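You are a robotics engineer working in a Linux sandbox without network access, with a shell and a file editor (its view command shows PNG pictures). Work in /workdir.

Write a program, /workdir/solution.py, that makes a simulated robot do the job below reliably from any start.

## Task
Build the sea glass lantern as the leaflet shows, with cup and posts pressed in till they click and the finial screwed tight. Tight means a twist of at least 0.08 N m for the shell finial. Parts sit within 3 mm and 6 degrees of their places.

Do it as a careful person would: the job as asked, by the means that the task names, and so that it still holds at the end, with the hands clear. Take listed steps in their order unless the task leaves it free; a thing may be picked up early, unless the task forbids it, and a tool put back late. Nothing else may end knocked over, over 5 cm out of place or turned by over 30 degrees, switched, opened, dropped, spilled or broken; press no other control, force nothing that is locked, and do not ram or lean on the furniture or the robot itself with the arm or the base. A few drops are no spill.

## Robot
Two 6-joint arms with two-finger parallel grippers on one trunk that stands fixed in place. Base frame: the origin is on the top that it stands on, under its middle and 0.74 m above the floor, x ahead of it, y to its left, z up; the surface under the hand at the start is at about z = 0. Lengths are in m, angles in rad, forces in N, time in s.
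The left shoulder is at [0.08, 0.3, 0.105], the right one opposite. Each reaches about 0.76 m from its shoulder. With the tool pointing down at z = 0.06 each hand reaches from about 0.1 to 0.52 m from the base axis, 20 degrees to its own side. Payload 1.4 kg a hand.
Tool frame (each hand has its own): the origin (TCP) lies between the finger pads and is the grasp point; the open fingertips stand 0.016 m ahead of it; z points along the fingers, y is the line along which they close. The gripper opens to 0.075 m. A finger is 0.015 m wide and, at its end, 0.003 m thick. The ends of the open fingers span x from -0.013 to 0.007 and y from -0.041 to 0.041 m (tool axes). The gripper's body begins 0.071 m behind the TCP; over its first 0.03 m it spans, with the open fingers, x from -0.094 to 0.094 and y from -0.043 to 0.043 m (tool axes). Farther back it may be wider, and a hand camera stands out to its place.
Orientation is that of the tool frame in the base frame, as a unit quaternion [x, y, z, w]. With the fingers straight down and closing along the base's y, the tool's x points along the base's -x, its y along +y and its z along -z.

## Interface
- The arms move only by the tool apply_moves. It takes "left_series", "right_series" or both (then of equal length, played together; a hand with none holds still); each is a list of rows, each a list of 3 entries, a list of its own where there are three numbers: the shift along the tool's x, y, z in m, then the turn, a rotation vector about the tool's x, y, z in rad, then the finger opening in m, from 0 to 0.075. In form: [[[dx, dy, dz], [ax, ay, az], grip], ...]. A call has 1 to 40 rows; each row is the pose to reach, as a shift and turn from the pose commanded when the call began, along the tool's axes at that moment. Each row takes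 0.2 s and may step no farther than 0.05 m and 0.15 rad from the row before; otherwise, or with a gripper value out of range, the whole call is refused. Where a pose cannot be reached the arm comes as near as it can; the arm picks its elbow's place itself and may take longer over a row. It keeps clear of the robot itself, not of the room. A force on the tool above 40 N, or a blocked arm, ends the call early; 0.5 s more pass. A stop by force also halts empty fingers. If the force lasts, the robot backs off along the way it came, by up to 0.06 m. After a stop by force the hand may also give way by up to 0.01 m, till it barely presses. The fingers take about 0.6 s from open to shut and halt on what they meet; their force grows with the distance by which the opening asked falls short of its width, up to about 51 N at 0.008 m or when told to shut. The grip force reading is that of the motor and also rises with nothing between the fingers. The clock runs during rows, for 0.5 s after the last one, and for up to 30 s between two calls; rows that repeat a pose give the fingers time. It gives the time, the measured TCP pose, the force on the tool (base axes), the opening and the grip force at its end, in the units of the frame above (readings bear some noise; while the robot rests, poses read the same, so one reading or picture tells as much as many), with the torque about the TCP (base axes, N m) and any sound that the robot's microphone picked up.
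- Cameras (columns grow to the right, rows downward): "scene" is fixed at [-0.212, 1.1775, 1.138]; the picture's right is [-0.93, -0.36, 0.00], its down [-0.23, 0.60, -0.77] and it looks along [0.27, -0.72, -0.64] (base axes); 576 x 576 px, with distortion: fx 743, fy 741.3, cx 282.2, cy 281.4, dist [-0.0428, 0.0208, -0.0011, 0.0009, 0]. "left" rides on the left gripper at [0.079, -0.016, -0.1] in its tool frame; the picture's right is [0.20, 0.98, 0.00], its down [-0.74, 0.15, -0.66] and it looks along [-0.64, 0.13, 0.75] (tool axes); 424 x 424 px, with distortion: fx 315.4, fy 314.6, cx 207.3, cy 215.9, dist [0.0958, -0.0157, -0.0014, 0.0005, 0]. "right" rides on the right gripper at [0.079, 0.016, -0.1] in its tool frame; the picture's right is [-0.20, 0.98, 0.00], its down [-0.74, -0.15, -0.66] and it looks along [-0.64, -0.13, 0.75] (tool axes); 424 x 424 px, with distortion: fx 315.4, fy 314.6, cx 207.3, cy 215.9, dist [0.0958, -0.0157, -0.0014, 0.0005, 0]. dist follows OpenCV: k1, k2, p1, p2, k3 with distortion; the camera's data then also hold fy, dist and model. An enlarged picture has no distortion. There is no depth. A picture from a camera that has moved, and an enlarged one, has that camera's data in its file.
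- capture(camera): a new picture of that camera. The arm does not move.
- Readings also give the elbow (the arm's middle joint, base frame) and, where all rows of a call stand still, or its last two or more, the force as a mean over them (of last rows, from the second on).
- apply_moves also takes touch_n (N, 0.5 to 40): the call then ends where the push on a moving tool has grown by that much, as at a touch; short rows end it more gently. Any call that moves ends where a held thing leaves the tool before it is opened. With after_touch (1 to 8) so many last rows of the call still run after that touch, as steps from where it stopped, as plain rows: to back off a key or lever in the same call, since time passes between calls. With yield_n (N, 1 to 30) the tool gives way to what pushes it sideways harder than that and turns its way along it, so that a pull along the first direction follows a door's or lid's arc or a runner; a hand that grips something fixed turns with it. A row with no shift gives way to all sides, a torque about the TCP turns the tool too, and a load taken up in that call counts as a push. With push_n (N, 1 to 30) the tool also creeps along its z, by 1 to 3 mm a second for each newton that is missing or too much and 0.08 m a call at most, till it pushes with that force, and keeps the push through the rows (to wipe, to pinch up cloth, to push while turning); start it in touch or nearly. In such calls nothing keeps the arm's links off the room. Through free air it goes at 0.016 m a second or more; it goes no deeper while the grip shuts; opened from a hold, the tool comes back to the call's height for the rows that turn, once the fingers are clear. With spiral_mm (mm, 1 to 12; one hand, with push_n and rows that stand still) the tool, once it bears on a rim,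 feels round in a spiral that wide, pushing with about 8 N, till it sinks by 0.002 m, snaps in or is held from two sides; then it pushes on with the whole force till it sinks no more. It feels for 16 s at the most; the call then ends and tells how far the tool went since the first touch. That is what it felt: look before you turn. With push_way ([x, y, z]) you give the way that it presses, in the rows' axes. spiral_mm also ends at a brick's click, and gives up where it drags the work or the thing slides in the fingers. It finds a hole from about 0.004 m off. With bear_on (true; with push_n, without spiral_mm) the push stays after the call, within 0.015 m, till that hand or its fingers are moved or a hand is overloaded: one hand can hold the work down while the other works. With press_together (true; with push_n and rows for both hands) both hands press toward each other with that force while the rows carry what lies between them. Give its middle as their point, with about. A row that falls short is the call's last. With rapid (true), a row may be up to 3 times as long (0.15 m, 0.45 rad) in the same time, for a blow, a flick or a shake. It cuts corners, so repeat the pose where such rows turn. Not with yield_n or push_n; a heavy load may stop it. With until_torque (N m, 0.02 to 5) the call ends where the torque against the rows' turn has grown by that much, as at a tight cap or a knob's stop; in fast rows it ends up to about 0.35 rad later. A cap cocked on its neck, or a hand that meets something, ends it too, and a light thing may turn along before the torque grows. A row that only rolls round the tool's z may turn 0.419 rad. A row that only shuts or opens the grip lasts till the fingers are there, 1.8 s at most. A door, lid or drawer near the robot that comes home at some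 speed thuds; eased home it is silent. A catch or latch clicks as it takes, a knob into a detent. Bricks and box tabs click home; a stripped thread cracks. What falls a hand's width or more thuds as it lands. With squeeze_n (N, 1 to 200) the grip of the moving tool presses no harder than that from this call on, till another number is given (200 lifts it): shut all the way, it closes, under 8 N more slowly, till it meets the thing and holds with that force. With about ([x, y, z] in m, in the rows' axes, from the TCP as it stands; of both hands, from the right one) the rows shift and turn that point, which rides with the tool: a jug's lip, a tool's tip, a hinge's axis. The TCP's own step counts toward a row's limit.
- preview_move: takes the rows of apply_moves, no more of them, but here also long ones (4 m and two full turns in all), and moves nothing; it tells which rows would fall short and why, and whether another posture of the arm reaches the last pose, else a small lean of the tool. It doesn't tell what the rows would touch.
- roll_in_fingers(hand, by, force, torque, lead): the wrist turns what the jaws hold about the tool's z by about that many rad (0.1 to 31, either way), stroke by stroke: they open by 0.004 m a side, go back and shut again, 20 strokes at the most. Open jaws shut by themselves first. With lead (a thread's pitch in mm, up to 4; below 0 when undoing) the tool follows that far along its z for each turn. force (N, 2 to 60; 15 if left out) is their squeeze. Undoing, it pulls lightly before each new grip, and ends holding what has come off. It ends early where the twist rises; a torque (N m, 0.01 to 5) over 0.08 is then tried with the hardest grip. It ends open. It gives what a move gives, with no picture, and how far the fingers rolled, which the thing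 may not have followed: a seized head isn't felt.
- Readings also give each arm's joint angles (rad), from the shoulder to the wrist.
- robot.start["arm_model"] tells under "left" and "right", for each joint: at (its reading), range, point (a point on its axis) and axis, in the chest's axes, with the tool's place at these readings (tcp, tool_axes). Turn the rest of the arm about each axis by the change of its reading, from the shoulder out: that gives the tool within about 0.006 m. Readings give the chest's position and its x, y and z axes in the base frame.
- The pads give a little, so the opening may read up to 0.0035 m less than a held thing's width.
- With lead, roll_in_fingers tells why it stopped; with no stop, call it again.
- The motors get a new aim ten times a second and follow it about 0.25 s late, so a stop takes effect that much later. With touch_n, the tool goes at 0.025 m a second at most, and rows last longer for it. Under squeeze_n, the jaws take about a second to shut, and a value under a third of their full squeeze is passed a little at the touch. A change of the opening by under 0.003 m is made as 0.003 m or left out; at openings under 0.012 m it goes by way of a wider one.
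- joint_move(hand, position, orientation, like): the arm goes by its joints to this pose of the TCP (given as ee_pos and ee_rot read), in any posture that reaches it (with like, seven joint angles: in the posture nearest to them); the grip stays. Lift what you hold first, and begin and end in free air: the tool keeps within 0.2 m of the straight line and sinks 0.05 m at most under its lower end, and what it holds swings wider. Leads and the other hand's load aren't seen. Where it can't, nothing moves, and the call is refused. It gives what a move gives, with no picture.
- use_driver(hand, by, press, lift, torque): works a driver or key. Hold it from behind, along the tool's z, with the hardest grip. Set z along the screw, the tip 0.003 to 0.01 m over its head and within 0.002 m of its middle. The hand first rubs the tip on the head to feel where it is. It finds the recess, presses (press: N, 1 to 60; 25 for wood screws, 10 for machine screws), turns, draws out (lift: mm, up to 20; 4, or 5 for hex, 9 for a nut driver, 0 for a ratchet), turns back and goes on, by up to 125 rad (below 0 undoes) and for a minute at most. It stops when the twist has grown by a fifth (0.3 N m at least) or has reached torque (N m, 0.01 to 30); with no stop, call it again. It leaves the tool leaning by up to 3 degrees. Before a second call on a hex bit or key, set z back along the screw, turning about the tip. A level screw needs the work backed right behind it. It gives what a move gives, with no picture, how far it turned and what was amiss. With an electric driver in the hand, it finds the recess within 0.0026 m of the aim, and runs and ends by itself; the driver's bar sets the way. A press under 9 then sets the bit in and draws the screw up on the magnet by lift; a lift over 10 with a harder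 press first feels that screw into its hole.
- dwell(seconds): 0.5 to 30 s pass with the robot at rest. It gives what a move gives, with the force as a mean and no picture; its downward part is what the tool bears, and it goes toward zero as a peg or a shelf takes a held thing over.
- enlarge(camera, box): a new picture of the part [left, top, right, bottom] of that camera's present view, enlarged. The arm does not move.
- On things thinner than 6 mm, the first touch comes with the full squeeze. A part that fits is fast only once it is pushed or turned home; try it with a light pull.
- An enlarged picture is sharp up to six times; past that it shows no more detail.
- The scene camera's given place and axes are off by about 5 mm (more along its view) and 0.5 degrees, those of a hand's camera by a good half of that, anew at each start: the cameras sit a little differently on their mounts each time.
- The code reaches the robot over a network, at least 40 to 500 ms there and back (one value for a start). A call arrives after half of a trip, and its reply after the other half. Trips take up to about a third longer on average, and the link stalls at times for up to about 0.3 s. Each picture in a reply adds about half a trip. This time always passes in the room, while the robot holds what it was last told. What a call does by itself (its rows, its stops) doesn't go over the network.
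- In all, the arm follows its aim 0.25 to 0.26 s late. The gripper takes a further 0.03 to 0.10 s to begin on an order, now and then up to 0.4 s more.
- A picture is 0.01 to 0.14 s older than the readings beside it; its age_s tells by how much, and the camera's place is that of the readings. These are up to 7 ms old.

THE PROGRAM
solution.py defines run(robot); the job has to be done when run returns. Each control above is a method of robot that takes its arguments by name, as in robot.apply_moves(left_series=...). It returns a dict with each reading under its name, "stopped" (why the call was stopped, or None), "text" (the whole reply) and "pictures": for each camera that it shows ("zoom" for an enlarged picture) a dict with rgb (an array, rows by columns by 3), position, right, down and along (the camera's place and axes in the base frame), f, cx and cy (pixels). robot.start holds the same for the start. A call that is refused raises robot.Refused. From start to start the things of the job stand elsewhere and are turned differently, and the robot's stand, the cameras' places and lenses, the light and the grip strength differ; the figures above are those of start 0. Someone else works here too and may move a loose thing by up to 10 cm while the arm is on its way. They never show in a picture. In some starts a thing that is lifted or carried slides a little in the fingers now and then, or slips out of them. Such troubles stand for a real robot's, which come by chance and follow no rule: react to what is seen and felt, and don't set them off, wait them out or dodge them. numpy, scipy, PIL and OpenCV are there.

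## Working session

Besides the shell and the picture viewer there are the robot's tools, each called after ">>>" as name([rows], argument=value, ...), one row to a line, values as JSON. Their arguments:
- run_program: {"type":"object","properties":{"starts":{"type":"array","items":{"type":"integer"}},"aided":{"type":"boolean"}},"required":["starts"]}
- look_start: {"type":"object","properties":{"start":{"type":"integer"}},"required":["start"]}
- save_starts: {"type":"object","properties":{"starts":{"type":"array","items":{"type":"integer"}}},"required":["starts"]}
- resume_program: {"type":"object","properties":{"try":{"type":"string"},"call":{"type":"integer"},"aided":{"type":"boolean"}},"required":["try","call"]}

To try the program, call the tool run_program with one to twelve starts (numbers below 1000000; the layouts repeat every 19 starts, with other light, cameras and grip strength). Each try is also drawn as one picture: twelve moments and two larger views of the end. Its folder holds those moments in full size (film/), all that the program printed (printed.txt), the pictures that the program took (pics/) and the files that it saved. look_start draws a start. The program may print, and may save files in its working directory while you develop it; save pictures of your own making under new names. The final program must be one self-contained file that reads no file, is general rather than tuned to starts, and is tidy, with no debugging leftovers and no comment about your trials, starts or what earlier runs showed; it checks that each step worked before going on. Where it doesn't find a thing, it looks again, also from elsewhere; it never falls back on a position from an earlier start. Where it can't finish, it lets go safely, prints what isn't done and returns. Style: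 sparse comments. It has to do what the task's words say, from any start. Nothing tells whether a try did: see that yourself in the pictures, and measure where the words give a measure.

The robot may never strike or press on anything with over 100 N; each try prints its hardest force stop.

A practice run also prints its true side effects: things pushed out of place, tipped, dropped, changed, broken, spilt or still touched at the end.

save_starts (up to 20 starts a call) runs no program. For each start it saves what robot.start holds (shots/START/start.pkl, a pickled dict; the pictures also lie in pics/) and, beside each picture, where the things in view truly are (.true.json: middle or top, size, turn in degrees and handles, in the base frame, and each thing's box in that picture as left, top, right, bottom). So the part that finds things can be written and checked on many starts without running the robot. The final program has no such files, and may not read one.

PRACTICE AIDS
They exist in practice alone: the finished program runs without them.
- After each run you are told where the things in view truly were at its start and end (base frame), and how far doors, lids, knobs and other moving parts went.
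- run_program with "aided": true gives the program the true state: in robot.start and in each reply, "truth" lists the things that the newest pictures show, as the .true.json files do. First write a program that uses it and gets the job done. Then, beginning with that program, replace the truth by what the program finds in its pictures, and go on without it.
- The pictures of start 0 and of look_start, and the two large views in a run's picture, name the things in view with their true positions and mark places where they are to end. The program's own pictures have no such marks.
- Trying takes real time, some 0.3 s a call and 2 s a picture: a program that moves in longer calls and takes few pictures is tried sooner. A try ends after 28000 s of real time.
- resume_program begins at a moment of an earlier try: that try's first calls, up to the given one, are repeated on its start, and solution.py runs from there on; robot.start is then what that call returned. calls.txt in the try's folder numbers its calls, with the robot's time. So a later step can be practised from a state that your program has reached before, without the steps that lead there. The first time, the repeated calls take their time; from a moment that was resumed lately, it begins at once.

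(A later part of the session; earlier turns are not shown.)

```bash
cd /workdir && ls && wc -l src/*.py && cat mk.sh
```

```text
__pycache__
b1.txt
b2.txt
cal005.pkl
colours.pkl
dev.py
e1.pkl
e1.py
e2.pkl
ed.py
lib.py
mk.sh
mont.py
old
pics
pnp.pkl
poses.pkl
rel_a.pkl
rel_b.pkl
runs
shots
solution.py
src
start0
sv.py
sv2.py
t_18.py
t_a.py
t_base.py
t_bundle.py
t_bundle2.py
t_bundle3.py
t_cal.py
t_calls.py
t_col.py
t_dims.py
t_ent.py
t_feas.py
t_fin.py
t_fin2.py
t_fin3.py
t_fric.py
t_fric2.py
t_grip.py
t_kin.py
t_kin2.py
t_lag.py
t_lay.py
t_leaf.py
t_model.py
t_pane.py
t_pnp.py
t_prof.py
t_ref.py
t_rel.py
t_rep.py
t_rep6.py
t_replay.py
t_seed.py
t_st.py
t_surv.py
t_top.py
t_top2.py
t_tr.sh
t_v1.py
t_z.py
tools_layouts.py
vw.py
   193 src/a_kin.py
   219 src/b_shape.py
   259 src/c_world.py
   208 src/d_see.py
   126 src/d_spot.py
   274 src/e_plan.py
   147 src/f_rig.py
   189 src/h_work.py
   138 src/h_zfind.py
   248 src/i_build.py
   120 src/j_screw.py
   160 src/k_job.py
    62 src/x_collect.py
    43 src/x_collect2.py
    20 src/x_collect3.py
    14 src/x_fin.py
    11 src/x_fric.py
    35 src/x_one.py
    40 src/x_pos.py
    21 src/x_prev.py
    36 src/x_rig.py
    19 src/x_seed.py
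    18 src/x_settle.py
    17 src/x_survey.py
     8 src/x_survey2.py
    13 src/x_two.py
    91 src/y_trace.py
  2729 total
#!/bin/sh
cd /workdir; cat src/[a-m]_*.py src/y_trace.py "$@" > solution.py; python3 -m py_compile solution.py
```

```bash
cd /workdir && cat src/a_kin.py src/e_plan.py
```

```text
"""Builds the sea glass lantern with two arms, guided by models of its parts that are fitted to the pictures."""
import collections
import contextlib
import itertools
import math

import cv2
import numpy as np
from scipy.sparse.csgraph import dijkstra
from scipy.spatial import ConvexHull, cKDTree
from scipy.spatial.transform import Rotation

HANDS = ('left', 'right')
UP = np.array([0.0, 0.0, 1.0])


# ---------------------------------------------------------------- geometry

def unit(v):
    v = np.asarray(v, float)
    return v / np.maximum(np.linalg.norm(v, axis=-1, keepdims=True), 1e-12)


def turn(vector):
    return cv2.Rodrigues(np.asarray(vector, float))[0]


def turn_vector(R):
    return Rotation.from_matrix(R).as_rotvec()


def axis_turn(axis, angle):
    angle = np.asarray(angle, float)
    R = np.zeros(angle.shape + (3, 3))
    i, j = (axis + 1) % 3, (axis + 2) % 3
    R[..., axis, axis] = 1
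    R[..., i, i] = R[..., j, j] = np.cos(angle)
    R[..., j, i] = np.sin(angle)
    R[..., i, j] = -np.sin(angle)
    return R


def pose(p=(0, 0, 0), R=None):
    p = np.asarray(p, float)
    R = np.eye(3) if R is None else R
    T = np.zeros(np.broadcast_shapes(p.shape[:-1], R.shape[:-2]) + (4, 4))
    T[..., :3, :3], T[..., :3, 3], T[..., 3, 3] = R, p, 1
    return T


def flat_pose(x, y, z=0.0, yaw=0.0):
    return pose((x, y, z), axis_turn(2, yaw))


def inverse(T):
    R = np.swapaxes(T[..., :3, :3], -1, -2)
    return pose(-(R @ T[..., :3, 3:])[..., 0], R)


def apply(T, points):
    return np.asarray(points, float) @ np.swapaxes(T[..., :3, :3], -1, -2) + (T[:3, 3] if T.ndim == 2 else T[..., None, :3, 3])


def shifted(T, by):
    T = T.copy()
    T[..., :3, 3] += by
    return T


def nudged(T, step):
    """The pose T, shifted and turned about its own origin along the outer axes."""
    return pose(T[:3, 3] + step[:3], turn(step[3:]) @ T[:3, :3])


def difference(A, B):
    """The step that takes pose B to pose A."""
    return np.r_[A[:3, 3] - B[:3, 3], turn_vector(A[:3, :3] @ B[:3, :3].T)]


def yaw_of(T):
    return math.atan2(T[1, 0] - T[0, 1], T[0, 0] + T[1, 1])


def tilt_of(T):
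    return math.acos(np.clip(T[2, 2], -1, 1))


def wrap(angle, period=2 * math.pi):
    return (angle + period / 2) % period - period / 2


def down_tool(heading, tilt):
    """Tool axes: fingers down and leaning by tilt toward the heading, closing across the heading."""
    return axis_turn(2, heading) @ axis_turn(1, -np.asarray(tilt, float)) @ DOWN


# ---------------------------------------------------------------- arms

DOWN = np.diag([-1.0, 1.0, -1.0])
FOOT = {'left': np.array([0.06, 0.3, 0.0]), 'right': np.array([0.06, -0.3, 0.0])}
SHOULDER = np.array([0.02, 0.0, 0.105])
UPPER_ARM = np.array([0.0, 0.0, 0.264])
FOREARM = np.array([0.245, 0.0, 0.06])
WRIST = np.array([0.0, 0.0, -0.074])
WRIST_TO_TCP = np.array([0.044, 0.0, 0.1663])
JOINT_LOW = np.array([-2.58, -1.535, 0.035, -1.535, -1.535, -2.059])
JOINT_HIGH = np.array([2.58, 2.059, 3.054, 1.535, 1.535, 2.059])
LIMIT_ROOM = 0.03
LINK_MASSES = ((1, 1, 1.2, (0, 0, 0.158)), (2, 2, 0.9, (0.122, 0, 0.03)), (3, 3, 0.45, (0.05, 0, -0.05)),
               (5, 5, 0.9, (-0.044, 0, -0.1)))


def links(q):
    """Frames of the turret, upper arm, forearm, wrist, hand and tool, from the arm's foot."""
    q = np.asarray(q, float)
    R0 = axis_turn(2, q[..., 0])
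    R1 = R0 @ axis_turn(1, q[..., 1])
    R2 = R1 @ axis_turn(1, q[..., 2] - math.pi / 2)
    R3 = R2 @ axis_turn(1, q[..., 3] - math.pi / 2)
    R4 = R3 @ axis_turn(0, q[..., 4])
    R5 = R4 @ axis_turn(2, q[..., 5]) @ DOWN
    shoulder = R0 @ SHOULDER
    elbow = shoulder + R1 @ UPPER_ARM
    wrist = elbow + R2 @ FOREARM
    centre = wrist + R3 @ WRIST
    return [pose(R=R0), pose(shoulder, R1), pose(elbow, R2), pose(wrist, R3), pose(centre, R4), pose(centre + R5 @ WRIST_TO_TCP, R5)]


def joint_lines(frames):
    """A point on each joint's axis, and the axis."""
    which = ((0, 2), (1, 1), (2, 1), (3, 1), (4, 0), (4, 2))
    return (np.stack([frames[k][..., :3, 3] for k, _ in which], -2),
            np.stack([frames[k][..., :3, axis] for k, axis in which], -2))


def gravity_load(q):
    """The torque that the arm's weight puts on each joint."""
    frames = links(q)
    points, axes = joint_lines(frames)
    load = np.zeros(np.shape(q))
    for link, last_joint, mass, middle in LINK_MASSES:
        lever = apply(frames[link], [middle]) - points
        load[..., :last_joint + 1] += (np.cross(lever, -9.81 * mass * UP) * axes).sum(-1)[..., :last_joint + 1]
    return load


class Arm:
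    """An arm whose foot and joint angles differ from its readings by the given errors."""

    def __init__(self, hand, foot_error=(0,) * 6, offsets=0.0):
        self.hand, self.foot = hand, nudged(pose(FOOT[hand]), np.asarray(foot_error, float))
        self.low, self.high = JOINT_LOW + offsets, JOINT_HIGH + offsets

    def links(self, q):
        return [self.foot @ frame for frame in links(q)]

    def forward(self, q):
        return self.foot @ links(q)[-1]

    def reach(self, T):
        """Joint angles for tool poses, and the room that is left to the nearest limit (below 0: out of reach)."""
        T = inverse(self.foot) @ T
        R = T[..., :3, :3]
        centre = T[..., :3, 3] - R @ WRIST_TO_TCP
        q0 = np.arctan2(centre[..., 1], centre[..., 0])
        M = axis_turn(2, -q0) @ R @ DOWN
        pitch = np.arctan2(M[..., 0, 2], M[..., 2, 2])
        q4 = np.arcsin(np.clip(-M[..., 1, 2], -1, 1))
        q5 = np.arctan2(M[..., 1, 0], M[..., 1, 1])
        radius = np.hypot(centre[..., 0], centre[..., 1])
        x = radius - SHOULDER[0] - WRIST[2] * np.sin(pitch)
        z = centre[..., 2] - SHOULDER[2] - WRIST[2] * np.cos(pitch)
        a, b = UPPER_ARM[2], np.linalg.norm(FOREARM)
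        bend = np.arccos(np.clip((x * x + z * z - a * a - b * b) / (2 * a * b), -1, 1))
        q1 = np.arctan2(x, z) - np.arctan2(b * np.sin(bend), a + b * np.cos(bend))
        q2 = bend + math.atan2(FOREARM[2], FOREARM[0])
        q = np.stack([q0, q1, q2, wrap(pitch + math.pi - q1 - q2), q4, q5], -1)
        room = np.minimum(q - self.low, self.high - q).min(-1)
        return q, np.minimum(room, np.minimum(bend - 0.3, (radius - 0.07) * 10)) - LIMIT_ROOM

    def solve(self, T):
        return self.reach(T)[0]

    def jacobian(self, q, point):
        points, axes = joint_lines(self.links(q))
        return np.c_[np.cross(axes, point - points), axes].T


AS_READ = {hand: Arm(hand) for hand in HANDS}


def joint_reading(reply, hand):
    return AS_READ[hand].solve(pose(reply[hand + '_ee_pos'], Rotation.from_quat(reply[hand + '_ee_rot']).as_matrix()))


# ---------------------------------------------------------------- keeping clear

FAR = 0.05
CAMERA_LEEWAY = 0.019
JOINT_COST = np.array([1.5, 1.5, 1.2, 0.8, 0.7, 0.5])


class Failed(Exception):
    """A step could not be done."""


class NoWay(Failed):
    """An arm cannot get where it should."""


class NotFound(Failed):
    """A thing was looked for in vain."""


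class Astray(Failed):
    """A thing is not where it was thought to be."""

    def __init__(self, body):
        super().__init__(f'the {body} was not where it should be')
        self.body = body


def other(hand):
    return HANDS[hand == 'left']


def home(hand):
    return AS_READ[hand].solve(pose(FOOT[hand] + (0.2, 0, 0.27), down_tool(0, 0.75)))


def line(A, B, count):
    step = difference(B, A)
    return np.array([nudged(A, step * share) for share in np.linspace(0, 1, count)])


def joint_line(a, b, gap=0.05):
    return np.linspace(a, b, int(np.abs((b - a) * JOINT_COST).max() / gap) + 2)


class Room:
    """All that one hand, with what it holds, has to keep clear of."""

    def __init__(self, world, hand, gap=None, skip=(), balls=None):
        self.arm, self.wall = world.arm(hand), world.wall
        self.gap = world.gap[hand] if gap is None else gap
        # What has not been found yet may be anywhere.
        self.floor = max([-0.003] + [world.height(body) for body in world.missing() + world.unchecked() if body.kind != 'leaflet'])
        self.front = FRONT_WALL if world.all('leaflet')[0].anchor is not None else FRONT_WALL - 0.23
        held = [body for body in world.children(hand) if body not in skip]
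        self.load = np.vstack([np.zeros((0, 3))] + [apply(world.local(body), body.shape.skin[:120]) for body in held])
        self.things = [(body.shape, inverse(world.pose(body))) for body in world.things()
                       if body not in skip and body.parent != hand]
        balls = world.balls(other(hand)) if balls is None else balls
        self.balls = np.vstack([POLE, np.reshape(balls, (-1, 4)) + (0, 0, 0, 0.012)] + [np.r_[FOOT[h] + 0.03 * UP, 0.046] for h in HANDS])
        self.tree = cKDTree(self.balls[:, :3])

    def clearance(self, q):
        """For each posture, the least distance to anything, up to FAR."""
        q = np.reshape(q, (-1, 6))
        points, radii = arm_balls(self.arm, q, self.gap)
        upper_arm = points[:, :UPPER_ARM_BALLS]
        points = np.concatenate([points[:, UPPER_ARM_BALLS - 2:], apply(self.arm.forward(q), self.load)], 1)
        radii = np.r_[(radii + np.clip(0.25 * (radii - 0.012), 0, 0.008))[UPPER_ARM_BALLS - 2:], np.zeros(len(self.load))]
        gaps = np.minimum(np.minimum(points[..., 2] - self.floor, self.front - points[..., 0]), points[..., 1] - self.wall)
        for shape, back in self.things:
            near = np.linalg.norm(points - apply(inverse(back), shape.middle), axis=-1) < shape.radius + radii + FAR
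            if near.any():
                gaps[near] = np.minimum(gaps[near], shape.distance(apply(back, points[near])))
        distances, nearest = self.tree.query(points, 4, distance_upper_bound=0.15)
        gaps = np.minimum(gaps, (distances - np.r_[self.balls[:, 3], 0][nearest]).min(-1)) - radii
        hand_part = slice(HAND_BALLS - UPPER_ARM_BALLS + 2, None)
        own = np.linalg.norm(points[:, hand_part, None] - upper_arm[:, None, :-1], axis=-1).min(-1) - 0.045 - radii[hand_part]
        own[:, len(LINK_BALLS[5])] += CAMERA_LEEWAY
        return np.minimum(np.minimum(gaps.min(1), own.min(1)), FAR)

    def path(self, start, goal, margin=0.02):
        """Corners of a free way through joint space."""
        ends = np.minimum(self.clearance([start, goal]) - 0.003, margin)

        def free(a, b):
            qs = joint_line(a, b)
            need = np.full(len(qs), margin)
            for end, least in zip((start, goal), ends):
                need = np.minimum(need, least + 0.06 * np.abs((qs - end) * JOINT_COST).max(1))
            return all((self.clearance(qs[k::3]) >= need[k::3]).all() for k in range(min(3, len(qs))))

        random = np.random.default_rng(1)
        nodes, verdicts = np.array([start, goal]), {}
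        for scatter in (0, 0.001, 0.15, 0.3, 0.5, 0.8):
            if scatter:
                extra = start + (goal - start) * random.choice([0, 0.5, 1], (60, 1)) + random.normal(0, scatter, (60, 6)) / JOINT_COST
                extra[:, 1] -= scatter * random.uniform(0, 2, 60)
                if scatter < 0.1:
                    extra = np.array([start + (goal - start) * share - (0, rise, 0, 0, 0, 0) for share in (0, 0.5, 1) for rise in (0.1, 0.2, 0.35, 0.6)])
                extra = np.clip(extra, self.arm.low + 0.1, self.arm.high - 0.1)
                extra = extra[self.arm.reach(self.arm.forward(extra))[1] > 0]
                nodes = np.vstack([nodes, extra[self.clearance(extra) > margin + 0.005][:25]])
            costs = np.linalg.norm((nodes[:, None] - nodes) * JOINT_COST, axis=2) + 0.15
            for _ in range(40):
                for (i, j), verdict in verdicts.items():
                    costs[i, j] = costs[j, i] = costs[i, j] if verdict else 0
                before = dijkstra(costs, indices=1, return_predecessors=True)[1]
                if before[0] < 0:
                    break
                way = [0]
                while way[-1] != 1:
                    way.append(before[way[-1]])
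                for step in zip(way, way[1:]):
                    if step not in verdicts:
                        verdicts[step] = free(*nodes[list(step)])
                    if not verdicts[step]:
                        break
                else:
                    return nodes[way]
        if margin > 0.012:
            return self.path(start, goal, 0.012)
        raise NoWay(f'the {self.arm.hand} arm found no free way')


# ---------------------------------------------------------------- where to look from

def looking_along(direction, roll):
    z = unit(direction)
    x = unit(np.cross((0.01, 1.0, 0.02), z))
    return np.stack([x, np.cross(z, x), z], -1) @ axis_turn(2, roll)


def vantages(world, hand, target, distances, heights, random, count=4000):
    """Postures and camera places from which the target shows in the part of the picture that the fingers leave free."""
    azimuth, height = random.uniform(-math.pi, math.pi, count), random.uniform(*heights, count) * DEGREE
    away = np.c_[np.cos(azimuth) * np.cos(height), np.sin(azimuth) * np.cos(height), np.sin(height)]
    ray = np.c_[random.uniform(-0.2, 0.2, count), random.uniform(-0.42, -0.25, count), np.ones(count)]
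    R = looking_along(-away, random.uniform(-math.pi, math.pi, count)) @ np.swapaxes(looking_along(ray, 0.0), 1, 2)
    eyes = target + away * random.uniform(*distances, (count, 1))
    q, room = world.arm(hand).reach(pose(eyes, R) @ inverse(world.local(world.cameras[hand])))
    return q[room > 0.06], eyes[room > 0.06]


# ---------------------------------------------------------------- grasps

STANDOFF = 0.065
Grasp = collections.namedtuple('Grasp', 'hand tool opening goal postures')


def pinch(heading, tilt, point, tips=None):
    """A tool pose at a point; with tips, at the height where the fingers' lowest corner lies at that level."""
    z = point[2] if tips is None else tips + 0.016 * math.cos(tilt) + 0.007 * abs(math.sin(tilt))
    return pose((point[0], point[1], z), down_tool(heading, tilt))


def crosswise(height, depths, headings, cost=0.0):
    """Grasps across a thing's axis from these sides, with the fingertips that far past it."""
    return [(pinch(h, t, (0, 0, height)) @ flat_pose(0, 0, depth - 0.016, flip), cost + 0.5 * abs(t - 1.0) + 60 * (depths[0] - depth))
            for h in headings for t in np.arange(20, 161, 5) * DEGREE for depth in depths for flip in (0, math.pi)]


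def grasps_of(kind):
    """Tool poses in the thing's frame, each with what it costs."""
    sides, around = np.arange(4) * math.pi / 2, np.arange(24) * math.pi / 12
    tilts = np.arange(0, 46, 5) * DEGREE
    if kind == 'post':
        return ([(pinch(h, t, (0, 0, z)), t + 8 * abs(z - 0.097)) for h in sides for t in tilts for z in (0.097, 0.085)]
                + crosswise(0.095, (0.006, 0.003), sides, 2.0))
    if kind == 'pane':
        return [(pinch(h, t, (0.03 * max(t - 0.45, 0) * math.cos(h), 0, z)), 0.5 * t + 8 * abs(z - 0.08)) for h in sides[::2]
                for t in tilts + 0.1 for z in (0.087, 0.08, 0.073) if t < 0.7 + 20 * (z - 0.073)]
    if kind == 'frame':
        return [(flat_pose(0, 0, 0, side) @ pinch(h, t, (0, 0.0501), 0.001), t) for side in sides for h in sides[::2] for t in tilts]
    if kind == 'base':
        return [(flat_pose(0, 0, 0, side) @ pinch(h, 0, (x - 0.003 * math.cos(h), 0.0643), 0.019), 0) for side in sides for h in sides[::2] for x in (-PITCH, PITCH)]
    if kind == 'roof':
        return [(pinch(h, t, (-0.01 * math.sin(t) * math.cos(h), -0.01 * math.sin(t) * math.sin(h)), 0.032), t) for h in sides for t in tilts]
    if kind == 'finial':
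        return crosswise(0.017, (0.008, 0.004), around) + crosswise(0.023, (0.008,), around, 0.2)
    tips = {'cup': 0.005, 'candle': 0.019}[kind]
    upright = [(pinch(h, t, (-0.007 * math.sin(t) * math.cos(h), -0.007 * math.sin(t) * math.sin(h)), tips), t) for h in around for t in tilts]
    return upright + (crosswise(0.035, (0.011,), around, 2.0) if kind == 'candle' else [])


# Width between the fingers, opening on the way, squeeze, the lift that frees it, and the height over its seat where it enters.
Handling = collections.namedtuple('Handling', 'width opening squeeze lift entry')
HANDLING = {'base': Handling(0.0115, 0.026, 200, 0.0, 0.0), 'cup': Handling(0.047, 0.072, 40, 0.03, 0.007),
            'candle': Handling(0.04, 0.068, 18, 0.03, 0.013), 'post': Handling(0.02, 0.036, 200, 0.032, 0.014),
            'pane': Handling(0.003, 0.02, 200, 0.03, 0.11), 'frame': Handling(0.022, 0.042, 200, 0.03, 0.01),
            'roof': Handling(0.034, 0.058, 200, 0.03, 0.008), 'finial': Handling(0.028, 0.042, 25, 0.03, 0.008)}
GRASPS = {kind: [np.array(column) for column in zip(*grasps_of(kind))] for kind in HANDLING}
HOVER = 0.018


def backed_off(T, by=STANDOFF):
    return T @ pose((0, 0, -by))


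def variants(shape, T):
    """The poses in which a shape looks the same as in T."""
    return T[..., None, :, :] @ pose(R=axis_turn(2, np.arange(0, 2 * math.pi - 0.01, shape.period or math.pi / 12)))


def stations(T, rise):
    """Tool poses at a grasp or release: backed off, there, and lifted."""
    return np.stack([backed_off(T), T, shifted(T, rise * UP)], -3)


def comfort(q, room):
    """The cost of postures: near limits, or with a wrist that is turned far."""
    wrist = 0.2 * q[..., 1, 4] ** 4 + 0.05 * q[..., 1, 5] ** 2
    stretch = 0.4 * np.maximum(q[..., 1, 1] - 0.6, 0)
    return np.where(room.min(-1) > 0, 3 * np.maximum(0.12 - room.min(-1), 0) + wrist + stretch, np.inf)


def rated(arm, tools, handling, rise):
    """Postures for the stations of tool poses, and their cost; it has no end where the hand would meet the table."""
    corners = np.array([(0.0, handling.opening / 2, 0.016), (-0.094, 0.043, -0.06), (0.1, 0.02, -0.09)])
    above = apply(tools, np.vstack([corners, corners * (1, -1, 1)]))[..., 2].min(-1) > 0.001
    # High up, the wrist turns freely only with the camera under the hand.
    above &= (tools[..., 2, 0] < 0.1) | (tools[..., 2, 3] < 0.1)
    q, cost = np.zeros(above.shape + (3, 6)), np.full(above.shape, np.inf)
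    q[above], room = arm.reach(stations(tools[above], rise))
    cost[above] = comfort(q[above], room)
    return q, cost


def ease(world, kind, start, goals):
    """For each row of goals, the least cost of taking a thing from start to one of them, judged by reach alone."""
    handling, (tools, costs) = HANDLING[kind], GRASPS[kind]
    least = np.full(goals.shape[:-3], np.inf)
    for arm in map(world.arm, HANDS):
        cost = costs + rated(arm, start @ tools, handling, handling.lift)[1]
        good = np.argsort(cost)[:min(32, np.isfinite(cost).sum())]
        if len(good):
            cost = cost[good] + rated(arm, goals[..., None, :, :] @ tools[good], handling, handling.entry + HOVER)[1]
            least = np.minimum(least, cost.min((-1, -2)))
    return least


def plan_grasp(world, body, goals, start=None, hover=None, spare=0.0):
    """The best way to take the body from where it is and to leave it at one of the goals, or None."""
    handling, held = HANDLING[body.kind], body.parent in HANDS and start is None
    start = world.pose(body) if start is None else start
    tools, costs = (inverse(world.local(body))[None], 0) if held else GRASPS[body.kind]
    options, found = [], {}
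    for hand in [body.parent] if held else HANDS:
        picks, cost = rated(world.arm(hand), start @ tools, handling, handling.lift)
        cost = np.zeros(1) if held else costs + cost
        for tried in body.grasps:
            cost += 0.3 * (hand == tried.hand) * (np.linalg.norm(tools[:, :3, :3] - tried.tool[:3, :3], axis=(1, 2)) < 0.5)
        good = np.flatnonzero(np.isfinite(cost))
        places, more = rated(world.arm(hand), goals @ tools[good, None], handling, handling.entry + HOVER if hover is None else hover)
        cost = cost[good, None] + more
        options += [(cost[i, j], hand, good[i], j, picks[good[i]], places[i, j]) for i, j in np.argwhere(np.isfinite(cost))]
    rooms = {hand: Room(world, hand, handling.opening, [body], ()) for hand in HANDS}

    def tightness(key, hand, q, spare=0.0):
        if key not in found:
            clear = rooms[hand].clearance(np.vstack([np.linspace(q[0], q[1], 4), q[2]])).min() - spare
            found[key] = np.inf if clear < (0.0015 if body.kind != 'base' else -0.009) else 60 * max(0.006 - clear, 0)
        return found[key]

    best, best_cost = None, np.inf
    for cost, hand, i, j, pick, place in sorted(options, key=lambda option: option[0]):
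        if cost >= best_cost or len(found) > 600:
            break
        cost += 0 if held else tightness((hand, i), hand, pick)
        cost += tightness((hand, i, j), hand, place, spare) if cost < best_cost else 0
        if cost < best_cost:
            best, best_cost = Grasp(hand, tools[i], handling.opening, j, place if held else pick), cost
    return best
```

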